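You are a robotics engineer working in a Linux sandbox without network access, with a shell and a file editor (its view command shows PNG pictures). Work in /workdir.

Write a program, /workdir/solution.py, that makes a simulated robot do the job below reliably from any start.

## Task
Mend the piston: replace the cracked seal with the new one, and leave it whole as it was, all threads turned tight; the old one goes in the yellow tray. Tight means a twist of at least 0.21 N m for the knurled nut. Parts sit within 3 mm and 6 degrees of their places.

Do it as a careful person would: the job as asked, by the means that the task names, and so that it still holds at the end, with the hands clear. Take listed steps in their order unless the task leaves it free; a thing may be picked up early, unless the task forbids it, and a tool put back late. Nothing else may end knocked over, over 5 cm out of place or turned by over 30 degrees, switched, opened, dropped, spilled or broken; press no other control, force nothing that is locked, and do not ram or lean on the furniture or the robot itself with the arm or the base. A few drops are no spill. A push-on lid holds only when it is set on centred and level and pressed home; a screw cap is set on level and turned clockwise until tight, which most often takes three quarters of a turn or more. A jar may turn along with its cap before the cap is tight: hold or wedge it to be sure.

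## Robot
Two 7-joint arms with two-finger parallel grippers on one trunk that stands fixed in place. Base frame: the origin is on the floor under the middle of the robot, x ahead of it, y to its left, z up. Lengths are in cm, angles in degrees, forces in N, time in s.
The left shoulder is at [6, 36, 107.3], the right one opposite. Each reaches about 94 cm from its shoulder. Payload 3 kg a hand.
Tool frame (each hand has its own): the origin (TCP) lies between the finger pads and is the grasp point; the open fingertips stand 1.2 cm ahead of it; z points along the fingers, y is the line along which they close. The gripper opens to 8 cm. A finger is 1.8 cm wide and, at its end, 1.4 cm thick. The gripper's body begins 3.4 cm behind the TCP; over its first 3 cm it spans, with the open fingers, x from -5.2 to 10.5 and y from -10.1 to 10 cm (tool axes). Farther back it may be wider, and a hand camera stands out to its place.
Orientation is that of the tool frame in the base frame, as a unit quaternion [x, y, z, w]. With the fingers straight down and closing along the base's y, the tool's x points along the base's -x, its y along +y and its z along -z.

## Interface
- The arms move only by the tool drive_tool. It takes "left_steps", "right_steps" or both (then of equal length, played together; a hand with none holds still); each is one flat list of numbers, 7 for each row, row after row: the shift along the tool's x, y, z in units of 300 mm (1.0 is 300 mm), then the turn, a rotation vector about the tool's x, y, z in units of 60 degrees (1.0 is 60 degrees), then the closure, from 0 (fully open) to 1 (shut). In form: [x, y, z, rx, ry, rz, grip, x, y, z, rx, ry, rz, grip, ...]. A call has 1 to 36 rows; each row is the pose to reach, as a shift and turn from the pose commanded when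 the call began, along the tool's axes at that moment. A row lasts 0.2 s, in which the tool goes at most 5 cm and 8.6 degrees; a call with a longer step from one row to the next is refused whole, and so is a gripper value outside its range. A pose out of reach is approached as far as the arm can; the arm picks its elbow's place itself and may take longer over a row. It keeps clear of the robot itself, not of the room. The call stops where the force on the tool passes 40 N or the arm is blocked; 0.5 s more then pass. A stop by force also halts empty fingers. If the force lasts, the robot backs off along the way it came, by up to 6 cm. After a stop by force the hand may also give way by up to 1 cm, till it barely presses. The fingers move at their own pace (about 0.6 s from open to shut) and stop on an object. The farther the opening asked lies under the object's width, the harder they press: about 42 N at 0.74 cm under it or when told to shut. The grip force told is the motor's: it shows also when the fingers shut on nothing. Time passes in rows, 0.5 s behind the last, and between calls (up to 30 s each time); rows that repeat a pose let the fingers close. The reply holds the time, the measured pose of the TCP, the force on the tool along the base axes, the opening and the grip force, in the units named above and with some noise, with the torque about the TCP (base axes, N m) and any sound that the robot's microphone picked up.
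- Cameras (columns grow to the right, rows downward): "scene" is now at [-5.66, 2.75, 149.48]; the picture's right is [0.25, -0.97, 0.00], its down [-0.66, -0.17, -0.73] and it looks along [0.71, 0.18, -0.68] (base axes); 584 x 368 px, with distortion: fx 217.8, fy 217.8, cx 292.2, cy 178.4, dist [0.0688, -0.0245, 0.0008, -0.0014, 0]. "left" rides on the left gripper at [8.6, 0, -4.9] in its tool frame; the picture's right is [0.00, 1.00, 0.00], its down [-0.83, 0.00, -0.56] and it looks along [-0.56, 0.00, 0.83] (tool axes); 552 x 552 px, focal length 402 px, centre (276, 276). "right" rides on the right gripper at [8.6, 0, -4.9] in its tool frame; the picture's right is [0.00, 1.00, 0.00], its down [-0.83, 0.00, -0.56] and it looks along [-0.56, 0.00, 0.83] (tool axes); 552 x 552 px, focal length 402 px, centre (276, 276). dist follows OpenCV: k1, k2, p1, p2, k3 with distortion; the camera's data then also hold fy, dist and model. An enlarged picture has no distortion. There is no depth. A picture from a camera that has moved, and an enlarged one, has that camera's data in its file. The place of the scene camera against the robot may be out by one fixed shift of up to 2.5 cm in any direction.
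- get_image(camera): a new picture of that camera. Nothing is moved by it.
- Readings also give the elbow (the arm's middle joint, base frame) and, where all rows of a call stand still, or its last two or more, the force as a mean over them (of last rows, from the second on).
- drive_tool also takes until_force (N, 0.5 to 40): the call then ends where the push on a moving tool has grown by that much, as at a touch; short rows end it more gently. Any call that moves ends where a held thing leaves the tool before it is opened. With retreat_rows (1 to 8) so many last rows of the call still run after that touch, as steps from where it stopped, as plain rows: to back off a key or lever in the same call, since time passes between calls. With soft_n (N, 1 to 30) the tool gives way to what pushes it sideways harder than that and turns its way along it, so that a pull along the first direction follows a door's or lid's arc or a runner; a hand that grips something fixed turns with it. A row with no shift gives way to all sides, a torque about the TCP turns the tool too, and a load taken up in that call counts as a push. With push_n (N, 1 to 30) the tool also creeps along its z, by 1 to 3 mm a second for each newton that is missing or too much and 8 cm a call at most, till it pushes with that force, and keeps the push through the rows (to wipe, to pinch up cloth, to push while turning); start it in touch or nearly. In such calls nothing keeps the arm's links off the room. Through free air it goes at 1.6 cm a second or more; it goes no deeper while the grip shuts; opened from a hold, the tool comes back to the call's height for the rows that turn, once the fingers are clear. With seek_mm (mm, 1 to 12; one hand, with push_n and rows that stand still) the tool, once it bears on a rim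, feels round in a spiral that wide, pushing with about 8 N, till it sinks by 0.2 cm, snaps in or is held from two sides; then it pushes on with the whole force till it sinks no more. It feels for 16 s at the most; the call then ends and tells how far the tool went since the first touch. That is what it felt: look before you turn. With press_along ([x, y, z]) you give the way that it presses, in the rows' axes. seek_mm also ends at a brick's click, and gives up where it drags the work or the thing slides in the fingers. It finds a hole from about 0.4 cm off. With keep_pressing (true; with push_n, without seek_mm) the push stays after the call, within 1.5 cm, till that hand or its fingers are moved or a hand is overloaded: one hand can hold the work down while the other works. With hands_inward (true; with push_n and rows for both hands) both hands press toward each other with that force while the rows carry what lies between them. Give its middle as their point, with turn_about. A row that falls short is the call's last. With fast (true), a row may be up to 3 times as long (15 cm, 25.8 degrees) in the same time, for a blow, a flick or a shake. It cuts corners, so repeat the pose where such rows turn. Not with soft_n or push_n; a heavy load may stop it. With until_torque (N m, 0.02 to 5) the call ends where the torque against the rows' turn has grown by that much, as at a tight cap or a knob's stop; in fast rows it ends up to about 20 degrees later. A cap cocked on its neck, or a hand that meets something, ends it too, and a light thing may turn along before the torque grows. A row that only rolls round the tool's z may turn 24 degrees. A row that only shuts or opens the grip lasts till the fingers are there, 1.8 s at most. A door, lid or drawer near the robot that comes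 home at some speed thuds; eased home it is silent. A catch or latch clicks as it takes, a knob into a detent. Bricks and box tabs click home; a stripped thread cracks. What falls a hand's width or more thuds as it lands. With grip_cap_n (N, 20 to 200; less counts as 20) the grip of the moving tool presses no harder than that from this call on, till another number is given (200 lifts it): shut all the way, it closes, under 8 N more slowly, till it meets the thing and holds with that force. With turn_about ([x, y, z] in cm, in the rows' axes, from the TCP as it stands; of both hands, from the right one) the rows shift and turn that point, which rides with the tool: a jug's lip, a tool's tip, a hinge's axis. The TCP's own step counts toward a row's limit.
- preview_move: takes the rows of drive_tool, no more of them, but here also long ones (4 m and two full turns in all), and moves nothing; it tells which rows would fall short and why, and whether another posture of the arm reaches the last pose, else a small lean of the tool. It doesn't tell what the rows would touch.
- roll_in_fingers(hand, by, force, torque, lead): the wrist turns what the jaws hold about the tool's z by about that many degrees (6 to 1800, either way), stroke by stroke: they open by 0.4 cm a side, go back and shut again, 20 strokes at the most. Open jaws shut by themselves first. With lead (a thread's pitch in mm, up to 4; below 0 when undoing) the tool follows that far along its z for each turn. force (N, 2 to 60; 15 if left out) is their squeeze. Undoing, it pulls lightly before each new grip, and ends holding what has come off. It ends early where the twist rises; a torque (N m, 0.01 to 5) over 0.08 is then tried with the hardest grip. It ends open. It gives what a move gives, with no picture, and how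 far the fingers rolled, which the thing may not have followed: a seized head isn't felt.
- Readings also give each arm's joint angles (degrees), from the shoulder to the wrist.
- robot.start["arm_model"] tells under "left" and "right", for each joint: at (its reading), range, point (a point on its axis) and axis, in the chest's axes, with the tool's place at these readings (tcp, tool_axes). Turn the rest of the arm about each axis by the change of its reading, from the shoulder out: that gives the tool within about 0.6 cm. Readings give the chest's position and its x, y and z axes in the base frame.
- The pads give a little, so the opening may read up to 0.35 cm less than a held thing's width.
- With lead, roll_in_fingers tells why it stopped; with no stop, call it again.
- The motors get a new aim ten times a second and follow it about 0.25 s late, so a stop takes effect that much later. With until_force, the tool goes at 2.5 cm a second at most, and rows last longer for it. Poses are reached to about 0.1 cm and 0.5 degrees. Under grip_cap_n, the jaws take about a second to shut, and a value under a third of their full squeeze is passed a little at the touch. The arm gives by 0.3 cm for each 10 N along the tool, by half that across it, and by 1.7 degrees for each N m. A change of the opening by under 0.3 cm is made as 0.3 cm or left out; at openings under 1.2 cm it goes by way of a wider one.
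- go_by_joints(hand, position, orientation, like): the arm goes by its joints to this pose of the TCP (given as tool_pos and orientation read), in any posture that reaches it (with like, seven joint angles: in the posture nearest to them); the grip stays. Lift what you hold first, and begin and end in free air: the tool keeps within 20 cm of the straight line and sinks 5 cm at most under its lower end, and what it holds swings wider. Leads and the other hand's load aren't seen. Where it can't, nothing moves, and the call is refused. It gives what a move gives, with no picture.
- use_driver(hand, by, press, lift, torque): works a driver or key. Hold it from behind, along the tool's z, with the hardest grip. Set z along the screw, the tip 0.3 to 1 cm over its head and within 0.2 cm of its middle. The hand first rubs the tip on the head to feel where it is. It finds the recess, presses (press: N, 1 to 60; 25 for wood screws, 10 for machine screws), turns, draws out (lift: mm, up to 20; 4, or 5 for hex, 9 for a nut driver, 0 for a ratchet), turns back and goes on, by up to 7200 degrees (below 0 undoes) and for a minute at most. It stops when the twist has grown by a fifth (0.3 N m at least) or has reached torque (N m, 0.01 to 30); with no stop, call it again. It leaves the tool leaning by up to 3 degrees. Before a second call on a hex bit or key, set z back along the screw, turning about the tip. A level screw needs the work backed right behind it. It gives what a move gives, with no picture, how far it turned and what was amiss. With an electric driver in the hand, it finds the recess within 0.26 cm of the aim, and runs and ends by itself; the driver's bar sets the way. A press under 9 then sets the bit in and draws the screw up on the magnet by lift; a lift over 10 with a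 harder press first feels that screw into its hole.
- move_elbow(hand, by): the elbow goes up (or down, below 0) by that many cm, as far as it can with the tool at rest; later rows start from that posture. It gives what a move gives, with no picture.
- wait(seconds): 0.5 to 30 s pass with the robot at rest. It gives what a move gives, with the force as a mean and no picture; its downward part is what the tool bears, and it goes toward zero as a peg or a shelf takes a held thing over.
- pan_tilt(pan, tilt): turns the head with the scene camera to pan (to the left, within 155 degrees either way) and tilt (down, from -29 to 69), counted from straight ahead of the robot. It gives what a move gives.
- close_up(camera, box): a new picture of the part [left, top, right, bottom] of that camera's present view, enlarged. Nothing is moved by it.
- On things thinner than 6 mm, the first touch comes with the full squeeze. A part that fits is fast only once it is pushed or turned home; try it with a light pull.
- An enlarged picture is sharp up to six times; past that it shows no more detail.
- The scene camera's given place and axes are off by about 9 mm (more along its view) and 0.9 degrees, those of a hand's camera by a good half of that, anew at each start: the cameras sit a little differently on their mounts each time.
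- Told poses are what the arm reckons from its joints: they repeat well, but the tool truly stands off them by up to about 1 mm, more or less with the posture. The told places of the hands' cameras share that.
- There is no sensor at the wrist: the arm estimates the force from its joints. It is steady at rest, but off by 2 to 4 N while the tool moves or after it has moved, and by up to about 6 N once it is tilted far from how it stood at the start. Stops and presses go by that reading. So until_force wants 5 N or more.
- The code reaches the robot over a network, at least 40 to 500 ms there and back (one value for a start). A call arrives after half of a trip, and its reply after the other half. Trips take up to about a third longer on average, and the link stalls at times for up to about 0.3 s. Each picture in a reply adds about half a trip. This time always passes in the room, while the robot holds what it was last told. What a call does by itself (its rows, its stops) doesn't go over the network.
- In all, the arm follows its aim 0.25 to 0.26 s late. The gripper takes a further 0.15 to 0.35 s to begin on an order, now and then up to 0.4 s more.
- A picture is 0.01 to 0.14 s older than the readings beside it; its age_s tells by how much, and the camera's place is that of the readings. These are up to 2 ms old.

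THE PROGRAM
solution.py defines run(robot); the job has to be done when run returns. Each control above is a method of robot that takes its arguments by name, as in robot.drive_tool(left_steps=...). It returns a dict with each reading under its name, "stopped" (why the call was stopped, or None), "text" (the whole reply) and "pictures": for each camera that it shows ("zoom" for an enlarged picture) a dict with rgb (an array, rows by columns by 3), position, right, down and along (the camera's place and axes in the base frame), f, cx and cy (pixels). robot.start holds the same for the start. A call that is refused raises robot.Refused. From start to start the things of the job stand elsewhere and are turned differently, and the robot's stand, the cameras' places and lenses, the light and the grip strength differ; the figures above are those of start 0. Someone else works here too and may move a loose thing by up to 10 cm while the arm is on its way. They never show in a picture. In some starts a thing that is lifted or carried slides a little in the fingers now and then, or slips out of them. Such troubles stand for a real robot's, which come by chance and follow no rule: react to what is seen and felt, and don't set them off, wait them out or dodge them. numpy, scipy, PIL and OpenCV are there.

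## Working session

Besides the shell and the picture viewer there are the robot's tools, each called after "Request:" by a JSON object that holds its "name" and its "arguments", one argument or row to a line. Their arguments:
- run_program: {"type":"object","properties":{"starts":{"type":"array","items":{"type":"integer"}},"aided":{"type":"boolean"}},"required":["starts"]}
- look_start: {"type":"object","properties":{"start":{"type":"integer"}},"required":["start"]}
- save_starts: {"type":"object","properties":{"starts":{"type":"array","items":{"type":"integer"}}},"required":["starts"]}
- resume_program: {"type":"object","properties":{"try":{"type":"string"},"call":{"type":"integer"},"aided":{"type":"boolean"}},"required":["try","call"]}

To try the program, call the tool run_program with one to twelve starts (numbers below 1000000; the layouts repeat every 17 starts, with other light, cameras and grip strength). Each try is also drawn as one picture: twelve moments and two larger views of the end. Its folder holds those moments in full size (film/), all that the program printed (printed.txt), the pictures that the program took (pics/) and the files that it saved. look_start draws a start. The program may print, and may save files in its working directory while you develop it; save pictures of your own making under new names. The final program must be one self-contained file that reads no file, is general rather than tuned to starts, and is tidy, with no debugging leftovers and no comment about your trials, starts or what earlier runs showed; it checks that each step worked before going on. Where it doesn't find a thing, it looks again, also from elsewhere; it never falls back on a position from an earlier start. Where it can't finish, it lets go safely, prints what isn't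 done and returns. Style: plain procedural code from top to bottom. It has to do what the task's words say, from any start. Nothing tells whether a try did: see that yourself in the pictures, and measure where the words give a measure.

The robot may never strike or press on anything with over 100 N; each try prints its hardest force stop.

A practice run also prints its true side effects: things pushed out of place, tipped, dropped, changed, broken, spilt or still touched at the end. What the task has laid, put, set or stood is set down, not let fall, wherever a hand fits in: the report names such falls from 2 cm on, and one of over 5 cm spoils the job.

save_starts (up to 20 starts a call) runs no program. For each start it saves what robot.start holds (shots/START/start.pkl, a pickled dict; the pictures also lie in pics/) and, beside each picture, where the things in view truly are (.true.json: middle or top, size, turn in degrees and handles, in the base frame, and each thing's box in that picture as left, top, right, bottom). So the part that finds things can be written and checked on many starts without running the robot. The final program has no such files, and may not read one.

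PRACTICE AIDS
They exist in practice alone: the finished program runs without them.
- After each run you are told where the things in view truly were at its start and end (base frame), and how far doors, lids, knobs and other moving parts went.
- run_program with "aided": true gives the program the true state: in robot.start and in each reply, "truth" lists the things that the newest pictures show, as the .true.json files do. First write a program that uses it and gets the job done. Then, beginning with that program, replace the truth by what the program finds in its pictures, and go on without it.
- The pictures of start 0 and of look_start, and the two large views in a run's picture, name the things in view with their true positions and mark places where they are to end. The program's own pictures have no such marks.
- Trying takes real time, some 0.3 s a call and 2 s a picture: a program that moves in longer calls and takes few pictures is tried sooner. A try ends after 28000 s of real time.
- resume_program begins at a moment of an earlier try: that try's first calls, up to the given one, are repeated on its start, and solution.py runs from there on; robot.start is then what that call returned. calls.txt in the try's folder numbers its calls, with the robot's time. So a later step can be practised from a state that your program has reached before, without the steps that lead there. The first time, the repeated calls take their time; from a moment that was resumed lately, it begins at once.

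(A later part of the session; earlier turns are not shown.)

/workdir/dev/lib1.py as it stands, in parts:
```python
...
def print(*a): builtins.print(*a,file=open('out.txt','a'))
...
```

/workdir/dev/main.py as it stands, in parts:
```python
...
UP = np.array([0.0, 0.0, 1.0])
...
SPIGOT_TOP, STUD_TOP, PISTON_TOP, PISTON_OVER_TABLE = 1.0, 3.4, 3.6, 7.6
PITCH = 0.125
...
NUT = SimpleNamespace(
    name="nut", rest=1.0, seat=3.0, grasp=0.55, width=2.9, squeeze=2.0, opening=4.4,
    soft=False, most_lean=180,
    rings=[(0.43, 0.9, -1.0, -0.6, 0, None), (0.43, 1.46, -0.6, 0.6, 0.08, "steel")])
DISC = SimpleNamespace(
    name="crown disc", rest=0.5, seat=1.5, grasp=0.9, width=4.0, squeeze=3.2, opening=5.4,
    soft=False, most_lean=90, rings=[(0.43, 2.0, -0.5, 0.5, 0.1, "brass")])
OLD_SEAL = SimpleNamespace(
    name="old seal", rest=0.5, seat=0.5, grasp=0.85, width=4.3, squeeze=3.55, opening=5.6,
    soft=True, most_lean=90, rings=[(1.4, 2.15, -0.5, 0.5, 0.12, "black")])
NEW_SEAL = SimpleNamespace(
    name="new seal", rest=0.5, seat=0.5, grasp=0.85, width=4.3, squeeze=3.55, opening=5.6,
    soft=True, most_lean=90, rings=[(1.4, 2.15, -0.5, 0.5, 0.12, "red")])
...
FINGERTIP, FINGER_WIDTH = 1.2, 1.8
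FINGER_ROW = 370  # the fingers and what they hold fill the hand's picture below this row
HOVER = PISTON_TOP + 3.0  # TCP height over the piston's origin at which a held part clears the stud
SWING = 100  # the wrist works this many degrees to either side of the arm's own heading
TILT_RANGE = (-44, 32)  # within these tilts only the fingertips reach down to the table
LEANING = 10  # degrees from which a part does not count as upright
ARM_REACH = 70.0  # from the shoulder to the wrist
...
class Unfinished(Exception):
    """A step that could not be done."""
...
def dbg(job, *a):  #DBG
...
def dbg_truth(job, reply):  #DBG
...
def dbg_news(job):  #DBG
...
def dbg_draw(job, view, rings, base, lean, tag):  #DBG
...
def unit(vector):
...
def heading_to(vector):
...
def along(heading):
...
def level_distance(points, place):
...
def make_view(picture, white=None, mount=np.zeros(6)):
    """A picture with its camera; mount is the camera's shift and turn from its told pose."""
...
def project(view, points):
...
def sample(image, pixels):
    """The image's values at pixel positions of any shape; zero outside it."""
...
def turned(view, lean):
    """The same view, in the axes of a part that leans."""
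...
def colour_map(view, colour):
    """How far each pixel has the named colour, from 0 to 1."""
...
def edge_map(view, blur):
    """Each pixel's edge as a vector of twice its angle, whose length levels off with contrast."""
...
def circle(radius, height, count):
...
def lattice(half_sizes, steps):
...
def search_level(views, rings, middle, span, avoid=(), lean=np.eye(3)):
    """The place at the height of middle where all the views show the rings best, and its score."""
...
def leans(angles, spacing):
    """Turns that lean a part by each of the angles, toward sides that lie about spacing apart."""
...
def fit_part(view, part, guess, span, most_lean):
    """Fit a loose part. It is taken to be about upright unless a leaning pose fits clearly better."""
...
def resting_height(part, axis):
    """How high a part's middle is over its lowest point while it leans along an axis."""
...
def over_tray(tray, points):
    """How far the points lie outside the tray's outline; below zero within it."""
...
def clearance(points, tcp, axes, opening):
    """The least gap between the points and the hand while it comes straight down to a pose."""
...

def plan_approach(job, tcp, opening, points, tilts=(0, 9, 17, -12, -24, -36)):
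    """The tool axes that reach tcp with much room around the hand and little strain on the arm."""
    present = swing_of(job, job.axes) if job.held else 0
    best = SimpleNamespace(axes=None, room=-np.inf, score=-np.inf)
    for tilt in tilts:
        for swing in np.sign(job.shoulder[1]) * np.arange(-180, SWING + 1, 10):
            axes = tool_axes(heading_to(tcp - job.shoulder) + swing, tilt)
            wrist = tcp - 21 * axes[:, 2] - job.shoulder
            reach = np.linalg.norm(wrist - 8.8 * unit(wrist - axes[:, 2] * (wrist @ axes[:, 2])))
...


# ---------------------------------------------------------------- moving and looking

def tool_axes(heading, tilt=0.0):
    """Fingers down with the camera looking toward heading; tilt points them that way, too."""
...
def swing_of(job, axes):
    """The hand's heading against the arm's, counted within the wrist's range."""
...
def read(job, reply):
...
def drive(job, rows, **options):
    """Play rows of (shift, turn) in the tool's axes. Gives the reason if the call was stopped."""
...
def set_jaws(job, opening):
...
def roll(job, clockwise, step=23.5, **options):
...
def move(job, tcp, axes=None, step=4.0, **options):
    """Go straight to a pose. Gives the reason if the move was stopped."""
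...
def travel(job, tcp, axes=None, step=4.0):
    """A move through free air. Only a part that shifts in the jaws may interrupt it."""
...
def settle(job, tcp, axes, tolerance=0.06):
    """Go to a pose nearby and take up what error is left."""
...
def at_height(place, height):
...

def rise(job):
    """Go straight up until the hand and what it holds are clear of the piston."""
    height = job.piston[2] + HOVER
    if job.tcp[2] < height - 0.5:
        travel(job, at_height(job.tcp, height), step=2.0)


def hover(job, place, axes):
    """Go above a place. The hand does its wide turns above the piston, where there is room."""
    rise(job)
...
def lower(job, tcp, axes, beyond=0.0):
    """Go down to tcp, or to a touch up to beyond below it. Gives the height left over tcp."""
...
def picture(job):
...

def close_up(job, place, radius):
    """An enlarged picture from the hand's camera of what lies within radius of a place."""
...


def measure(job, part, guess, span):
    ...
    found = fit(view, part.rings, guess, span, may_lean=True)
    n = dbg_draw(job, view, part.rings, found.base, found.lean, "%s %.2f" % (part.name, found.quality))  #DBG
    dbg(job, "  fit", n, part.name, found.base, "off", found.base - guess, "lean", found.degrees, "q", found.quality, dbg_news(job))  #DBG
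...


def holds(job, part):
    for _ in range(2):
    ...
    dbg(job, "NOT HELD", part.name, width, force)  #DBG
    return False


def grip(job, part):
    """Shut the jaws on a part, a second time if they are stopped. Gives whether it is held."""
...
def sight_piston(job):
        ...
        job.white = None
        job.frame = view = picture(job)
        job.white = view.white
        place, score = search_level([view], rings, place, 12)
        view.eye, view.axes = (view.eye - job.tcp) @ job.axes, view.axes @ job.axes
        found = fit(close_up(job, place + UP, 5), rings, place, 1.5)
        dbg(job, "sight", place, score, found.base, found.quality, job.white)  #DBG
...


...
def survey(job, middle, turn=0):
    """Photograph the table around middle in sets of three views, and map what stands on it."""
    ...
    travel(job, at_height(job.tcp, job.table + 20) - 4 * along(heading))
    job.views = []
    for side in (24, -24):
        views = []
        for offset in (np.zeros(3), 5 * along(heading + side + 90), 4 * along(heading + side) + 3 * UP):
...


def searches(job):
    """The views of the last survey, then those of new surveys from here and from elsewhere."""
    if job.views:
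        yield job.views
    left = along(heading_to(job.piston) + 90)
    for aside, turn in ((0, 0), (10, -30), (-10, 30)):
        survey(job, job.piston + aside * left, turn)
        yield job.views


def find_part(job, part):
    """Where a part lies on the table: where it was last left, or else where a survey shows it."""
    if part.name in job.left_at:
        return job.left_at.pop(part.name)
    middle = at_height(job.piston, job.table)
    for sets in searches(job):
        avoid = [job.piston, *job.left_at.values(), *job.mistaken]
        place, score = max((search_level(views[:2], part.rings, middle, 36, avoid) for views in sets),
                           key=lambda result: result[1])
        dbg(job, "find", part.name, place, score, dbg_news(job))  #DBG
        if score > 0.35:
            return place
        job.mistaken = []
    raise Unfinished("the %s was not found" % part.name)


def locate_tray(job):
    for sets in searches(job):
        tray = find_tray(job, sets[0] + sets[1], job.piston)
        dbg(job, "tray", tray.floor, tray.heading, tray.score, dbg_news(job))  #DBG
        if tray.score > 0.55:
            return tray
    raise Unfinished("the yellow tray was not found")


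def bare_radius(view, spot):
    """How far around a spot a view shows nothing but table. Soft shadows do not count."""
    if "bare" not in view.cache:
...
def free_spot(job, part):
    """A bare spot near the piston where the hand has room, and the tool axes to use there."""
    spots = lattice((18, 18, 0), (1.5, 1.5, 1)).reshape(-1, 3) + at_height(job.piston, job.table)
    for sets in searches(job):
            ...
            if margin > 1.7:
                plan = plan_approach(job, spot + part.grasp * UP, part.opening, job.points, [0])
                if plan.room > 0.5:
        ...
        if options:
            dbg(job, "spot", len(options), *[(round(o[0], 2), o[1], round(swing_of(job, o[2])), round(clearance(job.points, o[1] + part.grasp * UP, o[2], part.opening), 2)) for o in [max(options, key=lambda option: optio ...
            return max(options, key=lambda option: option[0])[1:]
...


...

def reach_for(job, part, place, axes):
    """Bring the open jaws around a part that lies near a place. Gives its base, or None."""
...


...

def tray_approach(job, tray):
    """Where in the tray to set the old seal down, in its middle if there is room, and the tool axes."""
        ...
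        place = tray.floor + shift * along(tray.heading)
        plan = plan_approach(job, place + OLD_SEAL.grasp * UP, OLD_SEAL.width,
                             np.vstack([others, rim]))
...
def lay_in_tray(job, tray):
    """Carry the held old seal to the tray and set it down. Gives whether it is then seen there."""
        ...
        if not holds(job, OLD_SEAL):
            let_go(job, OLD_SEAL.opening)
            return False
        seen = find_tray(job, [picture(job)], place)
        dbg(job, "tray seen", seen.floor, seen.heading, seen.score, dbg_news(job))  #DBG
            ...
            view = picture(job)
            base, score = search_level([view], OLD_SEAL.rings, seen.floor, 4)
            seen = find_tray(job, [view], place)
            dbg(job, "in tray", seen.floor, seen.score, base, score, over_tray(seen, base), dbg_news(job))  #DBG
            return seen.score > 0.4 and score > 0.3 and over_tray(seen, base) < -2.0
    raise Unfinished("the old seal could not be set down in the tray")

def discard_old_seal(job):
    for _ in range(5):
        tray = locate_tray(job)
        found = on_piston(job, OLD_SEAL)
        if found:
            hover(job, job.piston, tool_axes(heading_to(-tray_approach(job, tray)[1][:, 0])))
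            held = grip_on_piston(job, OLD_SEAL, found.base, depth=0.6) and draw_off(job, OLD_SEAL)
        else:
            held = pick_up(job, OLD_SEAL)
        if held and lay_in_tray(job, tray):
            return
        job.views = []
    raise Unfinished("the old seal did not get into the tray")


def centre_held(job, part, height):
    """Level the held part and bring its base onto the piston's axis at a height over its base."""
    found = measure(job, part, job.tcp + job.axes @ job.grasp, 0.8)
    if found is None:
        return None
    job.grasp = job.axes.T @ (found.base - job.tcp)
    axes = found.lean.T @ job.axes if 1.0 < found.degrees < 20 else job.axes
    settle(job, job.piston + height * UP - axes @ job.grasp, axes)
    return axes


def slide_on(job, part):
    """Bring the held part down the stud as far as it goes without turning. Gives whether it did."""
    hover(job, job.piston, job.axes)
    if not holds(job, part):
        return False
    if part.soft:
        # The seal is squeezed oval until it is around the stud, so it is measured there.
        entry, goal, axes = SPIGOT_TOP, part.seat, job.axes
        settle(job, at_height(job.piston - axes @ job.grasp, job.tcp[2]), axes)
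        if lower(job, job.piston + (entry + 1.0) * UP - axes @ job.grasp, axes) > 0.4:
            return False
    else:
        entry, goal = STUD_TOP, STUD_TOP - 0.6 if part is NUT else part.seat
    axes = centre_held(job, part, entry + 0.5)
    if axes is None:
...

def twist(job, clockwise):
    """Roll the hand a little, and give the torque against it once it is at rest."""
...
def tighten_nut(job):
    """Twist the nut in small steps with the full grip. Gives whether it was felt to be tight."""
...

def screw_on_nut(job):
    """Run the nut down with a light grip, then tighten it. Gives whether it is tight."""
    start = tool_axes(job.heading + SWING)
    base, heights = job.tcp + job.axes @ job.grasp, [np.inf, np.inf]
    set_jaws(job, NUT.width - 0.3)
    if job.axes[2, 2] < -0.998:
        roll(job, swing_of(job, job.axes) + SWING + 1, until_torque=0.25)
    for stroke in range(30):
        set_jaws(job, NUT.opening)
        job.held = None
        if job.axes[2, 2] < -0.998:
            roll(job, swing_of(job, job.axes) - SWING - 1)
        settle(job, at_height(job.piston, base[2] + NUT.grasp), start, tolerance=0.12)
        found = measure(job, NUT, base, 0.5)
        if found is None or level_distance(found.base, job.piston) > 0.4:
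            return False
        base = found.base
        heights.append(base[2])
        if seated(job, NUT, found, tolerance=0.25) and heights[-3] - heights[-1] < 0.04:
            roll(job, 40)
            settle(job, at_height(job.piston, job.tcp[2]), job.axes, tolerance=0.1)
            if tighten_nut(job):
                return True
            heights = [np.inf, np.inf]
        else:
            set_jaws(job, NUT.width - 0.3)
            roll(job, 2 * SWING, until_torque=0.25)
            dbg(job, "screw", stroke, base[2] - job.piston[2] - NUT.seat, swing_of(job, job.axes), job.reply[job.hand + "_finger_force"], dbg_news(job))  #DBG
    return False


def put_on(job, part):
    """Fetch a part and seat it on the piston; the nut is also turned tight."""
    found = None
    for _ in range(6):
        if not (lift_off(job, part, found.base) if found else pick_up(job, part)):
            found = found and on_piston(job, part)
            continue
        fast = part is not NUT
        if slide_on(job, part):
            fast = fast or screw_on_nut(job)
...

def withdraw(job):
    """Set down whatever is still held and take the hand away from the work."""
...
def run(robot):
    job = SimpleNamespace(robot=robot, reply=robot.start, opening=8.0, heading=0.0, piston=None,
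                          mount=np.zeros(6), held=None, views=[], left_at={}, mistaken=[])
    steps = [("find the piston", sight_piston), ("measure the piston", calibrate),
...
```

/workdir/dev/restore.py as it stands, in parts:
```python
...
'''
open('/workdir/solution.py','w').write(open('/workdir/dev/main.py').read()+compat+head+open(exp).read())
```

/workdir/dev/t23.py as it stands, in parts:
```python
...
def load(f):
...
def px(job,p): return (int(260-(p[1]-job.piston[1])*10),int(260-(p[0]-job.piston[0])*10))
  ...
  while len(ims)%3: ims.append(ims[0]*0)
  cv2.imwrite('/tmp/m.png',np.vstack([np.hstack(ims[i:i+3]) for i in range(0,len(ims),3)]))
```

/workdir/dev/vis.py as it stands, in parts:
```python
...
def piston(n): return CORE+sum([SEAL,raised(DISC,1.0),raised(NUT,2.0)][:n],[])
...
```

```bash
cd /workdir && python - <<'EOF'
s=open('dev/main.py').read()
def rep(a,b,n=1):
    global s
    assert s.count(a)==n,(s.count(a),a)
    s=s.replace(a,b)
def between(a,b,new):
    global s
    i=s.index(a); j=s.index(b,i)
    s=s[:i]+new+s[j:]

between('def plan_approach(','# ---------------------------------------------------------------- moving','''def righting_tilt(axis):
    """The hand's tilt that stands a held part upright, given its axis in the tool's axes."""
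    return np.degrees(np.arctan2(-axis[0], -axis[2]))


def plan_approach(job, tcp, opening, points, tilts=(0, 9, 17, -12, -24, -36), axis=UP):
    """The tool axes that reach tcp with much room around the hand and little strain on the arm.

    The jaws close across the axis of the part there, from a tilt that lets the hand right it.
    """
    present = swing_of(job, job.axes) if job.held else 0
    best = SimpleNamespace(axes=None, room=-np.inf, score=-np.inf)
    for tilt in tilts:
        for swing in np.sign(job.shoulder[1]) * np.arange(-180, SWING + 1, 10):
            axes = tool_axes(heading_to(tcp - job.shoulder) + swing, tilt)
            wrist = tcp - 21 * axes[:, 2] - job.shoulder
            reach = np.linalg.norm(wrist - 8.8 * unit(wrist - axes[:, 2] * (wrist @ axes[:, 2])))
            righting = righting_tilt(axis @ axes)
            strain = (0.003 * abs(swing - present) + 0.02 * max(0, abs(swing) - SWING)
                      + 0.04 * abs(tilt) + 0.4 * max(0, reach - ARM_REACH + 2)
                      + 0.07 * abs(righting - np.clip(righting, *TILT_RANGE)))
            if reach > ARM_REACH or abs(axis @ axes[:, 1]) > 0.1 or 2.0 - strain < best.score:
                continue
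            room = clearance(points, tcp, axes, opening)
            score = min(room, 2.0) + 3 * min(room - 0.4, 0) - strain
            if score > best.score:
                best = SimpleNamespace(axes=axes, room=room, score=score)
    return best


''')
rep('''    height = job.piston[2] + HOVER
    if abs(swing_of(job, axes) - swing_of(job, job.axes)) > 20:
        if level_distance(job.tcp, job.piston) > 2:
            travel(job, at_height(job.piston, height), step=3.0)
        travel(job, at_height(job.piston, height), axes)
    travel(job, at_height(place, height), axes, step=3.0)
''','''    height, step = job.piston[2] + HOVER, 1.5 if job.held else 3.0
    if abs(swing_of(job, axes) - swing_of(job, job.axes)) > 20:
        if level_distance(job.tcp, job.piston) > 2:
            travel(job, at_height(job.piston, height), step=step)
        travel(job, at_height(job.piston, height), axes)
    travel(job, at_height(place, height), axes, step)
''')
between('def close_up(','def holds(','''def note_camera(job):
    """Take a picture, and note where the hand's camera sits in the tool's axes."""
    view = picture(job)
    job.camera = turned(view, job.axes)
    job.camera.eye = (view.eye - job.tcp) @ job.axes
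    return view


def close_up(job, place, radius):
    """An enlarged picture from the hand's camera of what lies within radius of a place."""
    camera, place = job.camera, (place - job.tcp) @ job.axes
    depth = max(5.0, (place - camera.eye) @ camera.axes[2])
    size = min(camera.rgb.shape[:2])
    side = int(np.clip(2.2 * radius * camera.focal / depth, size / 6, size))
    left, top = np.clip(project(camera, place) - side / 2, 0, size - side).astype(int).tolist()
    reply = job.robot.close_up(camera=job.hand, box=[left, top, left + side, top + side])
    dbg_truth(job, reply)  #DBG
    return make_view(reply["pictures"]["zoom"], job.white, job.mount)


def measure(job, part, guess, span, most_lean=30):
    """How the hand's camera sees a part that is within span of the guess; None if it does not."""
    view = close_up(job, guess, part.width / 2 + span + 0.6)
    found = fit_part(view, part, guess, span, most_lean)
    n = dbg_draw(job, view, part.rings, found.place, found.lean, "%s %.2f" % (part.name, found.quality))  #DBG
    dbg(job, "  fit", n, part.name, found.place, "off", found.place - guess, "lean", found.degrees, "q", found.quality, dbg_news(job))  #DBG
    return found if found.quality > 0.35 else None


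''')
rep('''        job.frame = view = picture(job)
''','''        view = note_camera(job)
''')
rep('''        view.eye, view.axes = (view.eye - job.tcp) @ job.axes, view.axes @ job.axes
''','')
rep('''            rise(job)
            return
    raise Unfinished("the piston's top''','''            rise(job)
            note_camera(job)
            return
    raise Unfinished("the piston's top''')
rep('''    job.views = []
    for side in (24, -24):''','''    job.views, job.fresh = [], True
    for side in (24, -24):''')
between('def searches(','def locate_tray(','''def searches(job):
    """The views of the last survey, then those of new surveys from here and from elsewhere.

    Once things have moved the last survey is passed over, unless the hand is busy with a part.
    """
    if job.fresh or job.held:
        yield job.views
    left = along(heading_to(job.piston) + 90)
    for aside, turn in ((0, 0), (10, -30), (-10, 30)):
        survey(job, job.piston + aside * left, turn)
        yield job.views


def find_part(job, part):
    """Where a part lies on the table: where it was last left, or else where a survey shows it."""
    if part.name in job.left_at:
        return job.left_at.pop(part.name)
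    for sets in searches(job):
        avoid = [job.piston, *job.left_at.values(), *job.mistaken]
        best, best_score = None, 0.38
        for angle in (0, 180, 90, 25, 55) if part is NUT else (0, 25, 55, 90):
            for lean in leans([angle], 30):
                middle = at_height(job.piston, job.table + resting_height(part, lean[:, 2]))
                for views in sets:
                    place, score = search_level(views[:2], part.rings, middle, 36, avoid, lean)
                    if score > best_score:
                        best, best_score = place, score
            dbg(job, "find", part.name, angle, best, best_score, dbg_news(job))  #DBG
            if best_score > 0.55:
                break
        if best is not None:
            return best
        job.mistaken = []
    raise Unfinished("the %s was not found" % part.name)


''')
rep('''    """A bare spot near the piston where the hand has room, and the tool axes to use there."""
''','''    """A bare spot near the piston with room for the hand, and tool axes that right the held part."""
    tilt = np.clip(righting_tilt(job.grasp_axis), *TILT_RANGE)
''')
rep('''plan_approach(job, spot + part.grasp * UP, part.opening, job.points, [0])''','''plan_approach(job, spot + (part.rest + part.grasp) * UP, part.opening,
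                                     job.points, [tilt])''')
rep("o[1] + part.grasp * UP","o[1] + (part.rest + part.grasp) * UP")
between('def reach_for(','def tray_approach(','''def note_grasp(job, part, found):
    """Note that the hand holds a part, and where its middle and its axis are in the tool's axes."""
    job.held = part
    job.grasp, job.grasp_axis = (found.place - job.tcp) @ job.axes, found.axis @ job.axes


def let_go(job, opening):
    set_jaws(job, opening)
    job.held = None
    rise(job)


def lose(job, part):
    """Give up on a part that is not where it was thought to be. It has to be looked for anew."""
    let_go(job, part.opening)
    job.fresh = False
    return False


def on_table(job, part, guess, span):
    """How a part is seen on the table near a guess, whichever way it lies; None if it is not."""
    found = measure(job, part, guess, span, part.most_lean)
    if found and -0.45 < found.place[2] - resting_height(part, found.axis) - job.table < 2.5:
        return found
    return None


def plan_grasp(job, part, middle, axis, **options):
    """The plan for taking a part off the table, with the fingertips just clear of its ground."""
    height = resting_height(part, axis)
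    job.points = job.points[(level_distance(job.points, middle) > part.width / 2 + 0.9)
                            | (job.points[:, 2] > middle[2] + height + 1.4)]
    tcp = middle + max(0.3, part.rest + part.grasp - height) * UP
    plan = plan_approach(job, tcp, part.opening, job.points, axis=axis, **options)
    dbg(job, "plan", part.name, middle, axis, "room", plan.room, None if plan.axes is None else (round(swing_of(job, plan.axes)), round(righting_tilt(UP @ plan.axes))))  #DBG
    return plan


def reach_for(job, part, place):
    """Bring the open jaws around a part that lies near a place. Gives how it lies, or None."""
    job.opening = part.opening
    plan = plan_grasp(job, part, place, UP)
    found = None
    if plan.room > -0.6:
        hover(job, place, plan.axes)
        found = on_table(job, part, place, 1.5)
    if found and lower(job, found.place + (part.grasp + 3.5) * UP, plan.axes) < 0.3:
        found = on_table(job, part, found.place, 1.0)
    job.mistaken = [] if found else job.mistaken + [place]
    if found is None:
        return None
    if found.degrees > LEANING:
        plan = plan_grasp(job, part, found.place, found.axis, tilts=(0, 16, -15, -30, *TILT_RANGE))
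        if plan.room < -0.6:
            return None
        hover(job, found.place, plan.axes)
    corner = FINGER_WIDTH / 2 * abs(plan.axes[2, 0]) - FINGERTIP * (1 + plan.axes[2, 2])
    tcp = found.place + max(0.3, part.rest + part.grasp + corner - resting_height(part, found.axis)) * UP
    if lower(job, tcp + 3.5 * UP, plan.axes) > 0.3:
        return None
    settle(job, tcp + 2.0 * UP, plan.axes)
    return found if lower(job, tcp, plan.axes) < 0.4 else None


def pick_up(job, part):
    """Find a part on the table, take it and lift it clear. Gives whether it is held, upright.

    One that does not lie upright is only set down again, as near to upright as the hand can.
    """
    found = reach_for(job, part, find_part(job, part))
    if found is None or not grip(job, part):
        return lose(job, part)
    note_grasp(job, part, found)
    rise(job)
    if not holds(job, part):
        return lose(job, part)
    if found.degrees > LEANING:
        set_aside(job, part)
    return job.held is part


def set_down(job, part, place, axes, opening):
    """Lower the held part onto the surface at place. Gives whether the hand is rid of it."""
    tcp = place + resting_height(part, axes @ job.grasp_axis) * UP - axes @ job.grasp
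    tcp[2] = max(tcp[2], place[2] + FINGERTIP + 0.15)
    left = lower(job, tcp, axes, beyond=0.5)
    dbg(job, "set down", part.name, job.tcp, left, dbg_news(job))  #DBG
    if left > 1.5 and holds(job, part):
        rise(job)
        return False
    let_go(job, opening)
    return True


def set_aside(job, part):
    """Put the held part on a free spot of the table. Gives whether it is then seen there."""
    for _ in range(5):
        spot, axes = free_spot(job, part)
        hover(job, spot, axes)
        if not holds(job, part):
            return lose(job, part)
        job.points = np.vstack([job.points, spot + circle(part.width / 2, 1.2, 16)])
        free = bare_radius(picture(job), spot) > part.width / 2 + 1.5
        dbg(job, "free", free, "tilt", righting_tilt(UP @ axes), "for", righting_tilt(job.grasp_axis))  #DBG
        if free and set_down(job, part, spot, axes, part.opening):
            hover(job, spot, tool_axes(heading_to(-axes[:, 0])))
            found = on_table(job, part, spot + part.rest * UP, 1.5)
            if found is None:
                return lose(job, part)
            job.left_at[part.name] = found.place
            return True
    raise Unfinished("the %s could not be set down" % part.name)


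def on_piston(job, part):
    """How a part is seen on the piston, seated or not; None if two views do not show it."""
    swing = np.clip(swing_of(job, job.axes), -60, 60)
    for turn in (0, -np.copysign(50, swing)):
        hover(job, job.piston, tool_axes(job.heading + swing + turn))
        found = measure(job, part, job.piston + (part.seat + 0.5) * UP, 1.2, 45 if part.soft else 0)
        if (found and level_distance(found.place, job.piston) < 1.3
                and found.place[2] > job.piston[2] + part.seat - 0.3):
            return found
    return None


def seated(job, part, found, tolerance=0.15):
    return (found is not None and level_distance(found.place, job.piston) < 0.2
            and found.degrees < 4 and abs(found.place[2] - job.piston[2] - part.seat) < tolerance)


def grip_on_piston(job, part, found, depth=0.0):
    """Take hold of a part on the piston, depth lower than usual. Gives whether it is held."""
    tcp, axes = found.place + (part.grasp - depth) * UP, job.axes
    job.opening = part.opening
    if found.degrees > LEANING:
        axes = plan_approach(job, tcp, part.opening, np.zeros((0, 3)), [0], found.axis).axes
        hover(job, job.piston, axes)
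    settle(job, at_height(tcp, job.piston[2] + PISTON_TOP + 1.5), axes)
    if lower(job, tcp, axes) < 0.3 and grip(job, part):
        note_grasp(job, part, found)
        return True
    let_go(job, part.opening)
    return False


def draw_off(job, part):
    """Lift the held part straight off the stud. Gives whether it is still held."""
    for _ in range(4):
        if not move(job, job.piston + HOVER * UP, step=0.5, until_force=20):
            break
    dbg(job, "drawn off", part.name, job.tcp, job.reply[job.hand + "_gripper_width"], job.reply[job.hand + "_finger_force"], dbg_news(job))  #DBG
    return (job.tcp[2] > job.piston[2] + HOVER - 0.5 and holds(job, part)) or lose(job, part)


def unscrew_nut(job, found):
    """Turn the nut until a light pull lifts it. The hand ends holding it."""
    start, height = tool_axes(job.heading - SWING), found.place[2] + NUT.grasp
    highest = job.piston[2] + STUD_TOP - 0.5 + NUT.rest + NUT.grasp
    job.opening = NUT.opening
    hover(job, job.piston, start)
    for stroke in range(30):
        settle(job, at_height(job.piston, height), start, tolerance=0.12)
        if not grip(job, NUT):
            break
        roll(job, -2 * SWING)
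        height = min(height + PITCH * 2 * SWING / 360, highest)
        dbg(job, "unscrew", stroke, job.tcp, job.reply[job.hand + "_elbow"], job.reply[job.hand + "_joint angles"][6], dbg_news(job))  #DBG
        if (height > job.piston[2] + NUT.seat + NUT.grasp + 0.5
                and not move(job, job.tcp + 0.5 * UP, step=0.25, until_force=7)):
            note_grasp(job, NUT, SimpleNamespace(place=job.tcp - NUT.grasp * UP, axis=UP))
            return True
        set_jaws(job, NUT.opening)
        roll(job, 2 * SWING)
    let_go(job, NUT.opening)
    return False


def lift_off(job, part, found):
    """Take a part that is on the piston and lift it clear. Gives whether it is held."""
    gripped = unscrew_nut(job, found) if part is NUT else grip_on_piston(job, part, found)
    return gripped and draw_off(job, part)


def take_off(job, part):
    """Take the nut or the disc off the piston and set it aside."""
    for _ in range(5):
        found = on_piston(job, part)
        if found is None or (lift_off(job, part, found) and set_aside(job, part)):
            return
    raise Unfinished("the %s would not come off" % part.name)


''')
rep('''plan_approach(job, place + OLD_SEAL.grasp * UP, OLD_SEAL.width,''','''plan_approach(job, place + (OLD_SEAL.rest + OLD_SEAL.grasp) * UP, OLD_SEAL.width,''')
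rep('''            let_go(job, OLD_SEAL.opening)
            return False
        seen =''','''            return False
        seen =''')
rep('''            job.views = []
            tray = locate_tray(job)
        elif np''','''            set_aside(job, OLD_SEAL)
            return False
        if np''')
rep('''            base, score = search_level([view], OLD_SEAL.rings, seen.floor, 4)''','''            middle, score = search_level([view], OLD_SEAL.rings, seen.floor + OLD_SEAL.rest * UP, 4)''')
rep("seen.score, base, score, over_tray(seen, base)","seen.score, middle, score, over_tray(seen, middle)")
rep("over_tray(seen, base) < -2.0","over_tray(seen, middle) < -2.0")
between('def discard_old_seal(','def twist(','''def discard_old_seal(job):
    for _ in range(6):
        tray = locate_tray(job)
        found = on_piston(job, OLD_SEAL)
        if found:
            hover(job, job.piston, tool_axes(heading_to(-tray_approach(job, tray)[1][:, 0])))
            held = grip_on_piston(job, OLD_SEAL, found, depth=0.6) and draw_off(job, OLD_SEAL)
        else:
            held = pick_up(job, OLD_SEAL)
        if held:
            if lay_in_tray(job, tray):
                return
            lose(job, OLD_SEAL)
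    raise Unfinished("the old seal did not get into the tray")


def measure_held(job, part):
    found = measure(job, part, job.tcp + job.axes @ job.grasp, 0.8)
    if found:
        note_grasp(job, part, found)
    return found


def centre_held(job, part, height):
    """Level the held part and bring it onto the piston's axis at a height. Gives the tool's axes."""
    found = measure_held(job, part)
    if found is None:
        return None
    axes = job.axes
    if found.degrees > 1.0:
        axes = Rotation.from_rotvec(found.degrees * unit(np.cross(found.axis, UP)), True).as_matrix() @ axes
    settle(job, job.piston + height * UP - axes @ job.grasp, axes)
    return axes


def slide_on(job, part):
    """Bring the held part down the stud as far as it goes without turning. Gives whether it did."""
    hover(job, job.piston, job.axes)
    if not holds(job, part):
        return False
    entry = (SPIGOT_TOP if part.soft else STUD_TOP) + part.rest
    goal = entry - 0.6 if part is NUT else part.seat
    if part.soft:
        # The seal is squeezed oval until it is around the stud, so it is measured there.
        axes = job.axes
        settle(job, at_height(job.piston - axes @ job.grasp, job.tcp[2]), axes)
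        if lower(job, job.piston + (entry + 1.0) * UP - axes @ job.grasp, axes) > 0.4:
            return False
    axes = centre_held(job, part, entry + 0.5)
    if axes is None:
        return False
    tcp = job.piston + goal * UP - axes @ job.grasp
    left = lower(job, tcp, axes, beyond=0.3)
    dbg(job, "slid", part.name, job.tcp, left, dbg_news(job))  #DBG
    if left > 0.3 and holds(job, part):
        drive(job, [(np.zeros(3), np.zeros(3))] * 3, push_n=10, seek_mm=4,
              press_along=(-UP @ job.axes).tolist())
        dbg(job, "sought", part.name, job.tcp, job.tcp[2] - tcp[2], dbg_news(job))  #DBG
        left = lower(job, at_height(job.tcp, tcp[2]), axes, beyond=0.3)
        dbg(job, "slid", part.name, job.tcp, left, dbg_news(job))  #DBG
        found = measure_held(job, part)
        if found:
            left = found.place[2] - job.piston[2] - goal
    return left < 0.3 and holds(job, part)


''')
between('def screw_on_nut(','def withdraw(','''def screw_on_nut(job):
    """Run the nut down with a light grip, then tighten it. Gives whether it is tight."""
    start = tool_axes(job.heading + SWING)
    middle, heights = job.tcp + job.axes @ job.grasp, [np.inf, np.inf]
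    set_jaws(job, NUT.width - 0.3)
    if job.axes[2, 2] < -0.998:
        roll(job, swing_of(job, job.axes) + SWING + 1, until_torque=0.25)
    for stroke in range(30):
        set_jaws(job, NUT.opening)
        job.held = None
        if job.axes[2, 2] < -0.998:
            roll(job, swing_of(job, job.axes) - SWING - 1)
        settle(job, at_height(job.piston, middle[2] + NUT.grasp), start, tolerance=0.12)
        found = measure(job, NUT, middle, 0.5, most_lean=0)
        if found is None or level_distance(found.place, job.piston) > 0.4:
            found = on_piston(job, NUT)
            if found is None or level_distance(found.place, job.piston) > 0.4:
                return False
            hover(job, job.piston, start)
            settle(job, at_height(job.piston, found.place[2] + NUT.grasp), start, tolerance=0.12)
        middle = found.place
        heights.append(middle[2])
        if seated(job, NUT, found, tolerance=0.25) and heights[-3] - heights[-1] < 0.04:
            roll(job, 40)
            settle(job, at_height(job.piston, job.tcp[2]), job.axes, tolerance=0.1)
            if tighten_nut(job):
                return True
            heights = [np.inf, np.inf]
        else:
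            set_jaws(job, NUT.width - 0.3)
            roll(job, 2 * SWING, until_torque=0.25)
            dbg(job, "screw", stroke, middle[2] - job.piston[2] - NUT.seat, swing_of(job, job.axes), job.reply[job.hand + "_finger_force"], dbg_news(job))  #DBG
    return False


def put_on(job, part):
    """Fetch a part and seat it on the piston; the nut is also turned tight."""
    found = None
    for _ in range(9):
        if not (lift_off(job, part, found) if found else pick_up(job, part)):
            found = found and on_piston(job, part)
            continue
        fast = part is not NUT
        if slide_on(job, part):
            fast = fast or screw_on_nut(job)
            let_go(job, part.opening)
        elif holds(job, part):
            rise(job)
            set_aside(job, part)
        else:
            lose(job, part)
        found = on_piston(job, part)
        if fast and seated(job, part, found):
            return
    raise Unfinished("the %s could not be seated" % part.name)


''')
rep("held=None, views=[], left_at","held=None, fresh=False, left_at")
s=s.replace("found.base","found.place")
open('dev/main.py','w').write(s)
EOF
grep -n "base\b" dev/main.py | cut -c1-160; grep -n "job.views" dev/main.py | cut -c1-120
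cat > dev/t32.py <<'EOF'
import sys; sys.path.insert(0,'dev')
from t23 import *
P={'n':NUT,'d':DISC,'o':OLD_SEAL,'r':NEW_SEAL}
for a in sys.argv[1:]:
    f,k=a.split(':'); job=load('runs/%s.pkl'%f); part=P[k]
    for angle in (0,180,90,25,55) if part is NUT else (0,25,55,90):
        t=time.time(); res=[]
        for lean in leans([angle],30):
            middle=at_height(job.piston,job.table+resting_height(part,lean[:,2]))
            for views in job.views:
                res.append(search_level(views[:2],part.rings,middle,36,[job.piston],lean))
        res.sort(key=lambda r:-r[1]); o=[r for r in res if level_distance(r[0],res[0][0])>2]
        print(a,angle,res[0][0]-job.piston*[1,1,0],'%.2f'%res[0][1],'| other',(o[0][0]-job.piston*[1,1,0],round(o[0][1],2)) if o else '','t %.1f'%(time.time()-t),flush=True)
EOF
ls runs/022_start11[789]/*.pkl runs/022_start124/*.pkl | tr '\n' ' '
```

```text
72:def dbg_draw(job, view, rings, base, lean, tag):  #DBG
73:    im = view.rgb[:, :, ::-1].copy(); pts, _ = outline(rings, (view.eye - base) @ lean)  #DBG
74:    for u, v in project(view, pts @ lean.T + base) - 0.5: cv2.circle(im, (int(np.clip(u, -99, 999) * 16), int(np.clip(v, -99, 999) * 16)), 14, (0, 255, 0), -
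756:        for view, base in sightings:
757:            seen = Rotation.from_rotvec(x[6:]).apply(view.axes @ (base - view.eye))
759:            ray, distance = unit(base - view.eye), np.linalg.norm(seen)
812:    job.views, job.fresh = [], True
818:        job.views.append(views)
820:    points = np.vstack([stereo_points(views, job.table) for views in job.views])
827:    job.ns = getattr(job, "ns", 0) + 1; pickle.dump(dict(points=job.points, views=[[{k: v for k, v in vars(w).items(
836:        yield job.views
840:        yield job.views
runs/022_start117/survey1.pkl runs/022_start117/survey10.pkl runs/022_start117/survey11.pkl runs/022_start117/survey12.pkl runs/022_start117/survey13.pkl runs/022_start117/survey14.pkl runs/022_start117/survey15.pkl runs/022_start117/survey16.pkl runs/022_start117/survey17.pkl runs/022_start117/survey18.pkl runs/022_start117/survey2.pkl runs/022_start117/survey3.pkl runs/022_start117/survey4.pkl runs/022_start117/survey5.pkl runs/022_start117/survey6.pkl runs/022_start117/survey7.pkl runs/022_start117/survey8.pkl runs/022_start117/survey9.pkl runs/022_start118/survey1.pkl runs/022_start118/survey2.pkl runs/022_start118/survey3.pkl runs/022_start118/survey4.pkl runs/022_start118/survey5.pkl runs/022_start118/survey6.pkl runs/022_start119/survey1.pkl runs/022_start119/survey2.pkl runs/022_start124/survey1.pkl runs/022_start124/survey10.pkl runs/022_start124/survey2.pkl runs/022_start124/survey3.pkl runs/022_start124/survey4.pkl runs/022_start124/survey5.pkl runs/022_start124/survey6.pkl runs/022_start124/survey7.pkl runs/022_start124/survey8.pkl runs/022_start124/survey9.pkl 
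```

```bash
cd /workdir && (OMP_NUM_THREADS=1 python dev/t32.py 022_start117/survey2:n 022_start118/survey2:d 022_start118/survey3:d 022_start124/survey4:d 022_start124/survey1:n > /tmp/a.txt &  OMP_NUM_THREADS=1 python dev/t32.py 022_start119/survey2:n 022_start118/survey1:n 022_start118/survey1:o 022_start118/survey1:d > /tmp/b.txt; wait); cat /tmp/a.txt /tmp/b.txt; grep -E "survey|DROP" runs/022_start11[89]/out.txt | cut -c1-140
```

```text
022_start117/survey2:n 0 [-2.25 -8.25 74.98] 0.49 | other  t 3.2
022_start117/survey2:n 180 [-22.75  12.25  74.58] 0.43 | other (array([-2.  , -8.25, 74.58]), np.float64(0.37)) t 3.1
022_start117/survey2:n 90 [-3.75 36.   75.44] 0.36 | other (array([-1.75, -8.25, 75.44]), np.float64(0.34)) t 30.0
022_start117/survey2:n 25 [-23.    12.    75.27] 0.44 | other (array([-3.  , -8.25, 75.27]), np.float64(0.38)) t 11.0
022_start117/survey2:n 55 [-5.25 -2.75 75.52] 0.40 | other (array([-10.25,  24.75,  75.52]), np.float64(0.38)) t 23.2
022_start118/survey2:d 0 [-4.75  4.5  74.45] 0.35 | other (array([ 5.75,  1.  , 74.45]), np.float64(0.15)) t 1.4
022_start118/survey2:d 25 [-5.    4.25 75.25] 0.42 | other (array([-25.  ,   7.5 ,  75.25]), np.float64(0.32)) t 3.2
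022_start118/survey2:d 55 [-5.5   4.   75.87] 0.35 | other (array([35.75, -2.5 , 75.87]), np.float64(0.26)) t 5.6
022_start118/survey2:d 90 [-5.25  4.25 75.95] 0.23 | other (array([35.75, -2.5 , 75.95]), np.float64(0.22)) t 6.5
022_start118/survey3:d 0 [-4.5   4.75 74.45] 0.37 | other (array([ 7.25,  1.5 , 74.45]), np.float64(0.2)) t 1.4
022_start118/survey3:d 25 [-5.    4.25 75.25] 0.42 | other (array([-25.  ,   7.5 ,  75.25]), np.float64(0.33)) t 3.2
022_start118/survey3:d 55 [-5.5   4.   75.87] 0.35 | other (array([36.  , -2.5 , 75.87]), np.float64(0.26)) t 5.3
022_start118/survey3:d 90 [-5.25  4.25 75.95] 0.23 | other (array([36.  , -2.5 , 75.95]), np.float64(0.21)) t 6.3
022_start124/survey4:d 0 [-11.75  23.25  74.49] 0.36 | other (array([ 6.5 , -3.75, 74.49]), np.float64(0.25)) t 1.5
022_start124/survey4:d 25 [-12.5   23.    75.29] 0.33 | other (array([ 6.  , -3.5 , 75.29]), np.float64(0.25)) t 3.6
022_start124/survey4:d 55 [ 23.   -18.5   75.92] 0.31 | other (array([  6.25, -11.5 ,  75.92]), np.float64(0.23)) t 6.0
022_start124/survey4:d 90 [ 23.25 -18.75  75.99] 0.28 | other (array([ 5.75, -3.25, 75.99]), np.float64(0.23)) t 6.9
022_start124/survey1:n 0 [-7.5  24.5  74.99] 0.37 | other (array([-0.75,  4.75, 74.99]), np.float64(0.26)) t 3.3
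022_start124/survey1:n 180 [-7.5  24.5  74.59] 0.39 | other (array([-0.5 ,  4.75, 74.59]), np.float64(0.3)) t 3.4
022_start124/survey1:n 90 [ 2.    3.75 75.45] 0.38 | other (array([-3.75, 27.  , 75.45]), np.float64(0.34)) t 31.2
022_start124/survey1:n 25 [22.25 34.5  75.28] 0.41 | other (array([-7.75, 24.5 , 75.28]), np.float64(0.38)) t 11.0
022_start124/survey1:n 55 [10.   24.75 75.53] 0.40 | other (array([  8.25, -12.25,  75.53]), np.float64(0.39)) t 22.9
022_start119/survey2:n 0 [-3.75  2.75 75.06] 0.29 | other  t 3.3
022_start119/survey2:n 180 [-22.25  12.    74.66] 0.30 | other (array([-3.75,  3.  , 74.66]), np.float64(0.24)) t 3.2
022_start119/survey2:n 90 [-8.75 30.25 75.52] 0.33 | other (array([  5.  , -21.25,  75.52]), np.float64(0.29)) t 31.9
022_start119/survey2:n 25 [26.25 33.   75.34] 0.34 | other (array([27.  , 30.75, 75.34]), np.float64(0.32)) t 11.1
022_start119/survey2:n 55 [11.75 -8.5  75.6 ] 0.45 | other (array([-1.5 , -9.75, 75.6 ]), np.float64(0.41)) t 25.2
022_start118/survey1:n 0 [-3.75  2.75 74.95] 0.30 | other  t 3.5
022_start118/survey1:n 180 [-22.5   12.25  74.55] 0.31 | other (array([-3.5 ,  3.  , 74.55]), np.float64(0.31)) t 3.6
022_start118/survey1:n 90 [-8.5  30.5  75.41] 0.34 | other (array([-0.5 ,  4.5 , 75.41]), np.float64(0.31)) t 32.3
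022_start118/survey1:n 25 [25.25 26.5  75.24] 0.38 | other (array([32.  , 36.  , 75.24]), np.float64(0.34)) t 11.6
022_start118/survey1:n 55 [-3.   -8.5  75.49] 0.43 | other (array([-4.  , -2.5 , 75.49]), np.float64(0.39)) t 24.3
022_start118/survey1:o 0 [-2.   -0.75 74.45] 0.23 | other  t 1.3
022_start118/survey1:o 25 [-2.75 -1.25 75.31] 0.26 | other (array([32.25, -1.75, 75.31]), np.float64(0.22)) t 3.5
022_start118/survey1:o 55 [-2.75 -3.25 76.  ] 0.35 | other (array([ 1.5, -1.5, 76. ]), np.float64(0.24)) t 6.5
022_start118/survey1:o 90 [36.  -5.  76.1] 0.28 | other (array([-2.75, -1.25, 76.1 ]), np.float64(0.25)) t 7.9
022_start118/survey1:d 0 [-24.75   8.25  74.45] 0.36 | other (array([10.5 ,  2.  , 74.45]), np.float64(0.16)) t 1.4
022_start118/survey1:d 25 [-25.     7.5   75.25] 0.32 | other (array([ 7.75,  1.75, 75.25]), np.float64(0.23)) t 3.1
022_start118/survey1:d 55 [-25.25   7.25  75.87] 0.24 | other (array([ 2.75,  0.5 , 75.87]), np.float64(0.2)) t 5.3
022_start118/survey1:d 90 [-24.75   7.75  75.95] 0.23 | other (array([-11.  , -15.75,  75.95]), np.float64(0.15)) t 6.1
runs/022_start118/out.txt:  51.0 survey [68.27 30.68 81.55] 2063 453 
runs/022_start118/out.txt: 168.0 DROP nut from [-10.47  -1.55   4.59] to [-10.57  -1.48   0.85] -102.0 tilt 0
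runs/022_start118/out.txt: 197.3 DROP crown disc from [-7.56  7.45  6.54] to [-4.87  4.32  1.05] 176.0 tilt 163
runs/022_start118/out.txt: 221.0 survey [68.27 30.68 81.55] 2109 481 
runs/022_start118/out.txt: 238.0 DROP old seal from [-0.03 -0.03  6.61] to [0.63 0.02 8.75] -4.0 tilt 22
runs/022_start118/out.txt: 256.1 survey [68.27 30.68 81.55] 2178 495 
runs/022_start118/out.txt: 278.4 survey [68.27 30.68 81.55] 2376 524 
runs/022_start118/out.txt: 296.0 survey [64.17 39.8  81.55] 2203 633 
runs/022_start118/out.txt: 312.2 survey [72.37 21.56 81.55] 2209 378 
runs/022_start119/out.txt:  81.4 survey [68.21 30.72 81.66] 1937 453 
runs/022_start119/out.txt: 204.2 DROP nut from [0.01 0.02 6.61] to [-0.01 -0.02 11.04] -11.0 tilt 0
runs/022_start119/out.txt: 244.8 DROP nut from [-0.06  0.03  6.68] to [-23.01  -1.02   1.34] 35.0 tilt 90
runs/022_start119/out.txt: 275.8 DROP crown disc from [-3.69 -1.68 12.4 ] to [-26.21 -17.82 -73.56] -131.0 tilt 0
runs/022_start119/out.txt: 295.6 survey [68.21 30.72 81.66] 2052 456 
```

```bash
cd /workdir && cat > dev/t33.py <<'EOF'
import sys; sys.path.insert(0,'dev')
from t23 import *
P={'n':NUT,'d':DISC,'o':OLD_SEAL,'r':NEW_SEAL}
def small_things(job, sets, part):
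    ground = lattice((36, 36, 0), (0.25, 0.25, 1))[:, :, 0] + at_height(job.piston, job.table + 1)
    def blur(image, cm): return cv2.GaussianBlur(image, (0, 0), 4 * cm)
    def stands_out(view):
        pixels = project(view, ground)
        edges = sample(np.linalg.norm(edge_map(view, 1.0), axis=2)[:FINGER_ROW+100], pixels)
        tint = sample(colour_map(view, part.rings[-1][-1]), pixels)
        return blur(edges * tint, 0.3*part.width) - blur(edges, 0.8*part.width)
    score = np.max([np.min([stands_out(view) for view in views[:2]], axis=0) for views in sets], axis=0)
    peaks = (score == cv2.dilate(score, np.ones((25, 25)))) & (score > 0.0)
    o=np.argsort(-score[peaks])
    return ground[peaks][o], score[peaks][o]
ims=[]
for a in sys.argv[1:]:
    f,k=a.split(':'); job=load('runs/%s.pkl'%f); part=P[k]; t=time.time()
    pl,sc=small_things(job,job.views,part); im=top(job)
    for n,(p,s) in enumerate(zip(pl[:6],sc)):
        cv2.circle(im,px(job,p),22,(0,255,0),1); cv2.putText(im,'%d %.2f'%(n+1,s),(px(job,p)[0]+15,px(job,p)[1]-15),0,0.55,(0,0,255),2)
    cv2.putText(im,a,(5,20),0,0.6,(0,255,255),2); ims.append(im)
while len(ims)%3: ims.append(ims[0]*0)
cv2.imwrite('/tmp/m.png',np.vstack([np.hstack(ims[i:i+3]) for i in range(0,len(ims),3)]))
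EOF
python dev/t33.py 022_start117/survey2:n 022_start118/survey2:d 022_start118/survey3:n 022_start124/survey4:n 022_start119/survey2:n 022_start128/survey2:n 022_start120/survey2:n 022_start121/survey2:n 022_start122/survey2:n
```

```text
(no output)
```

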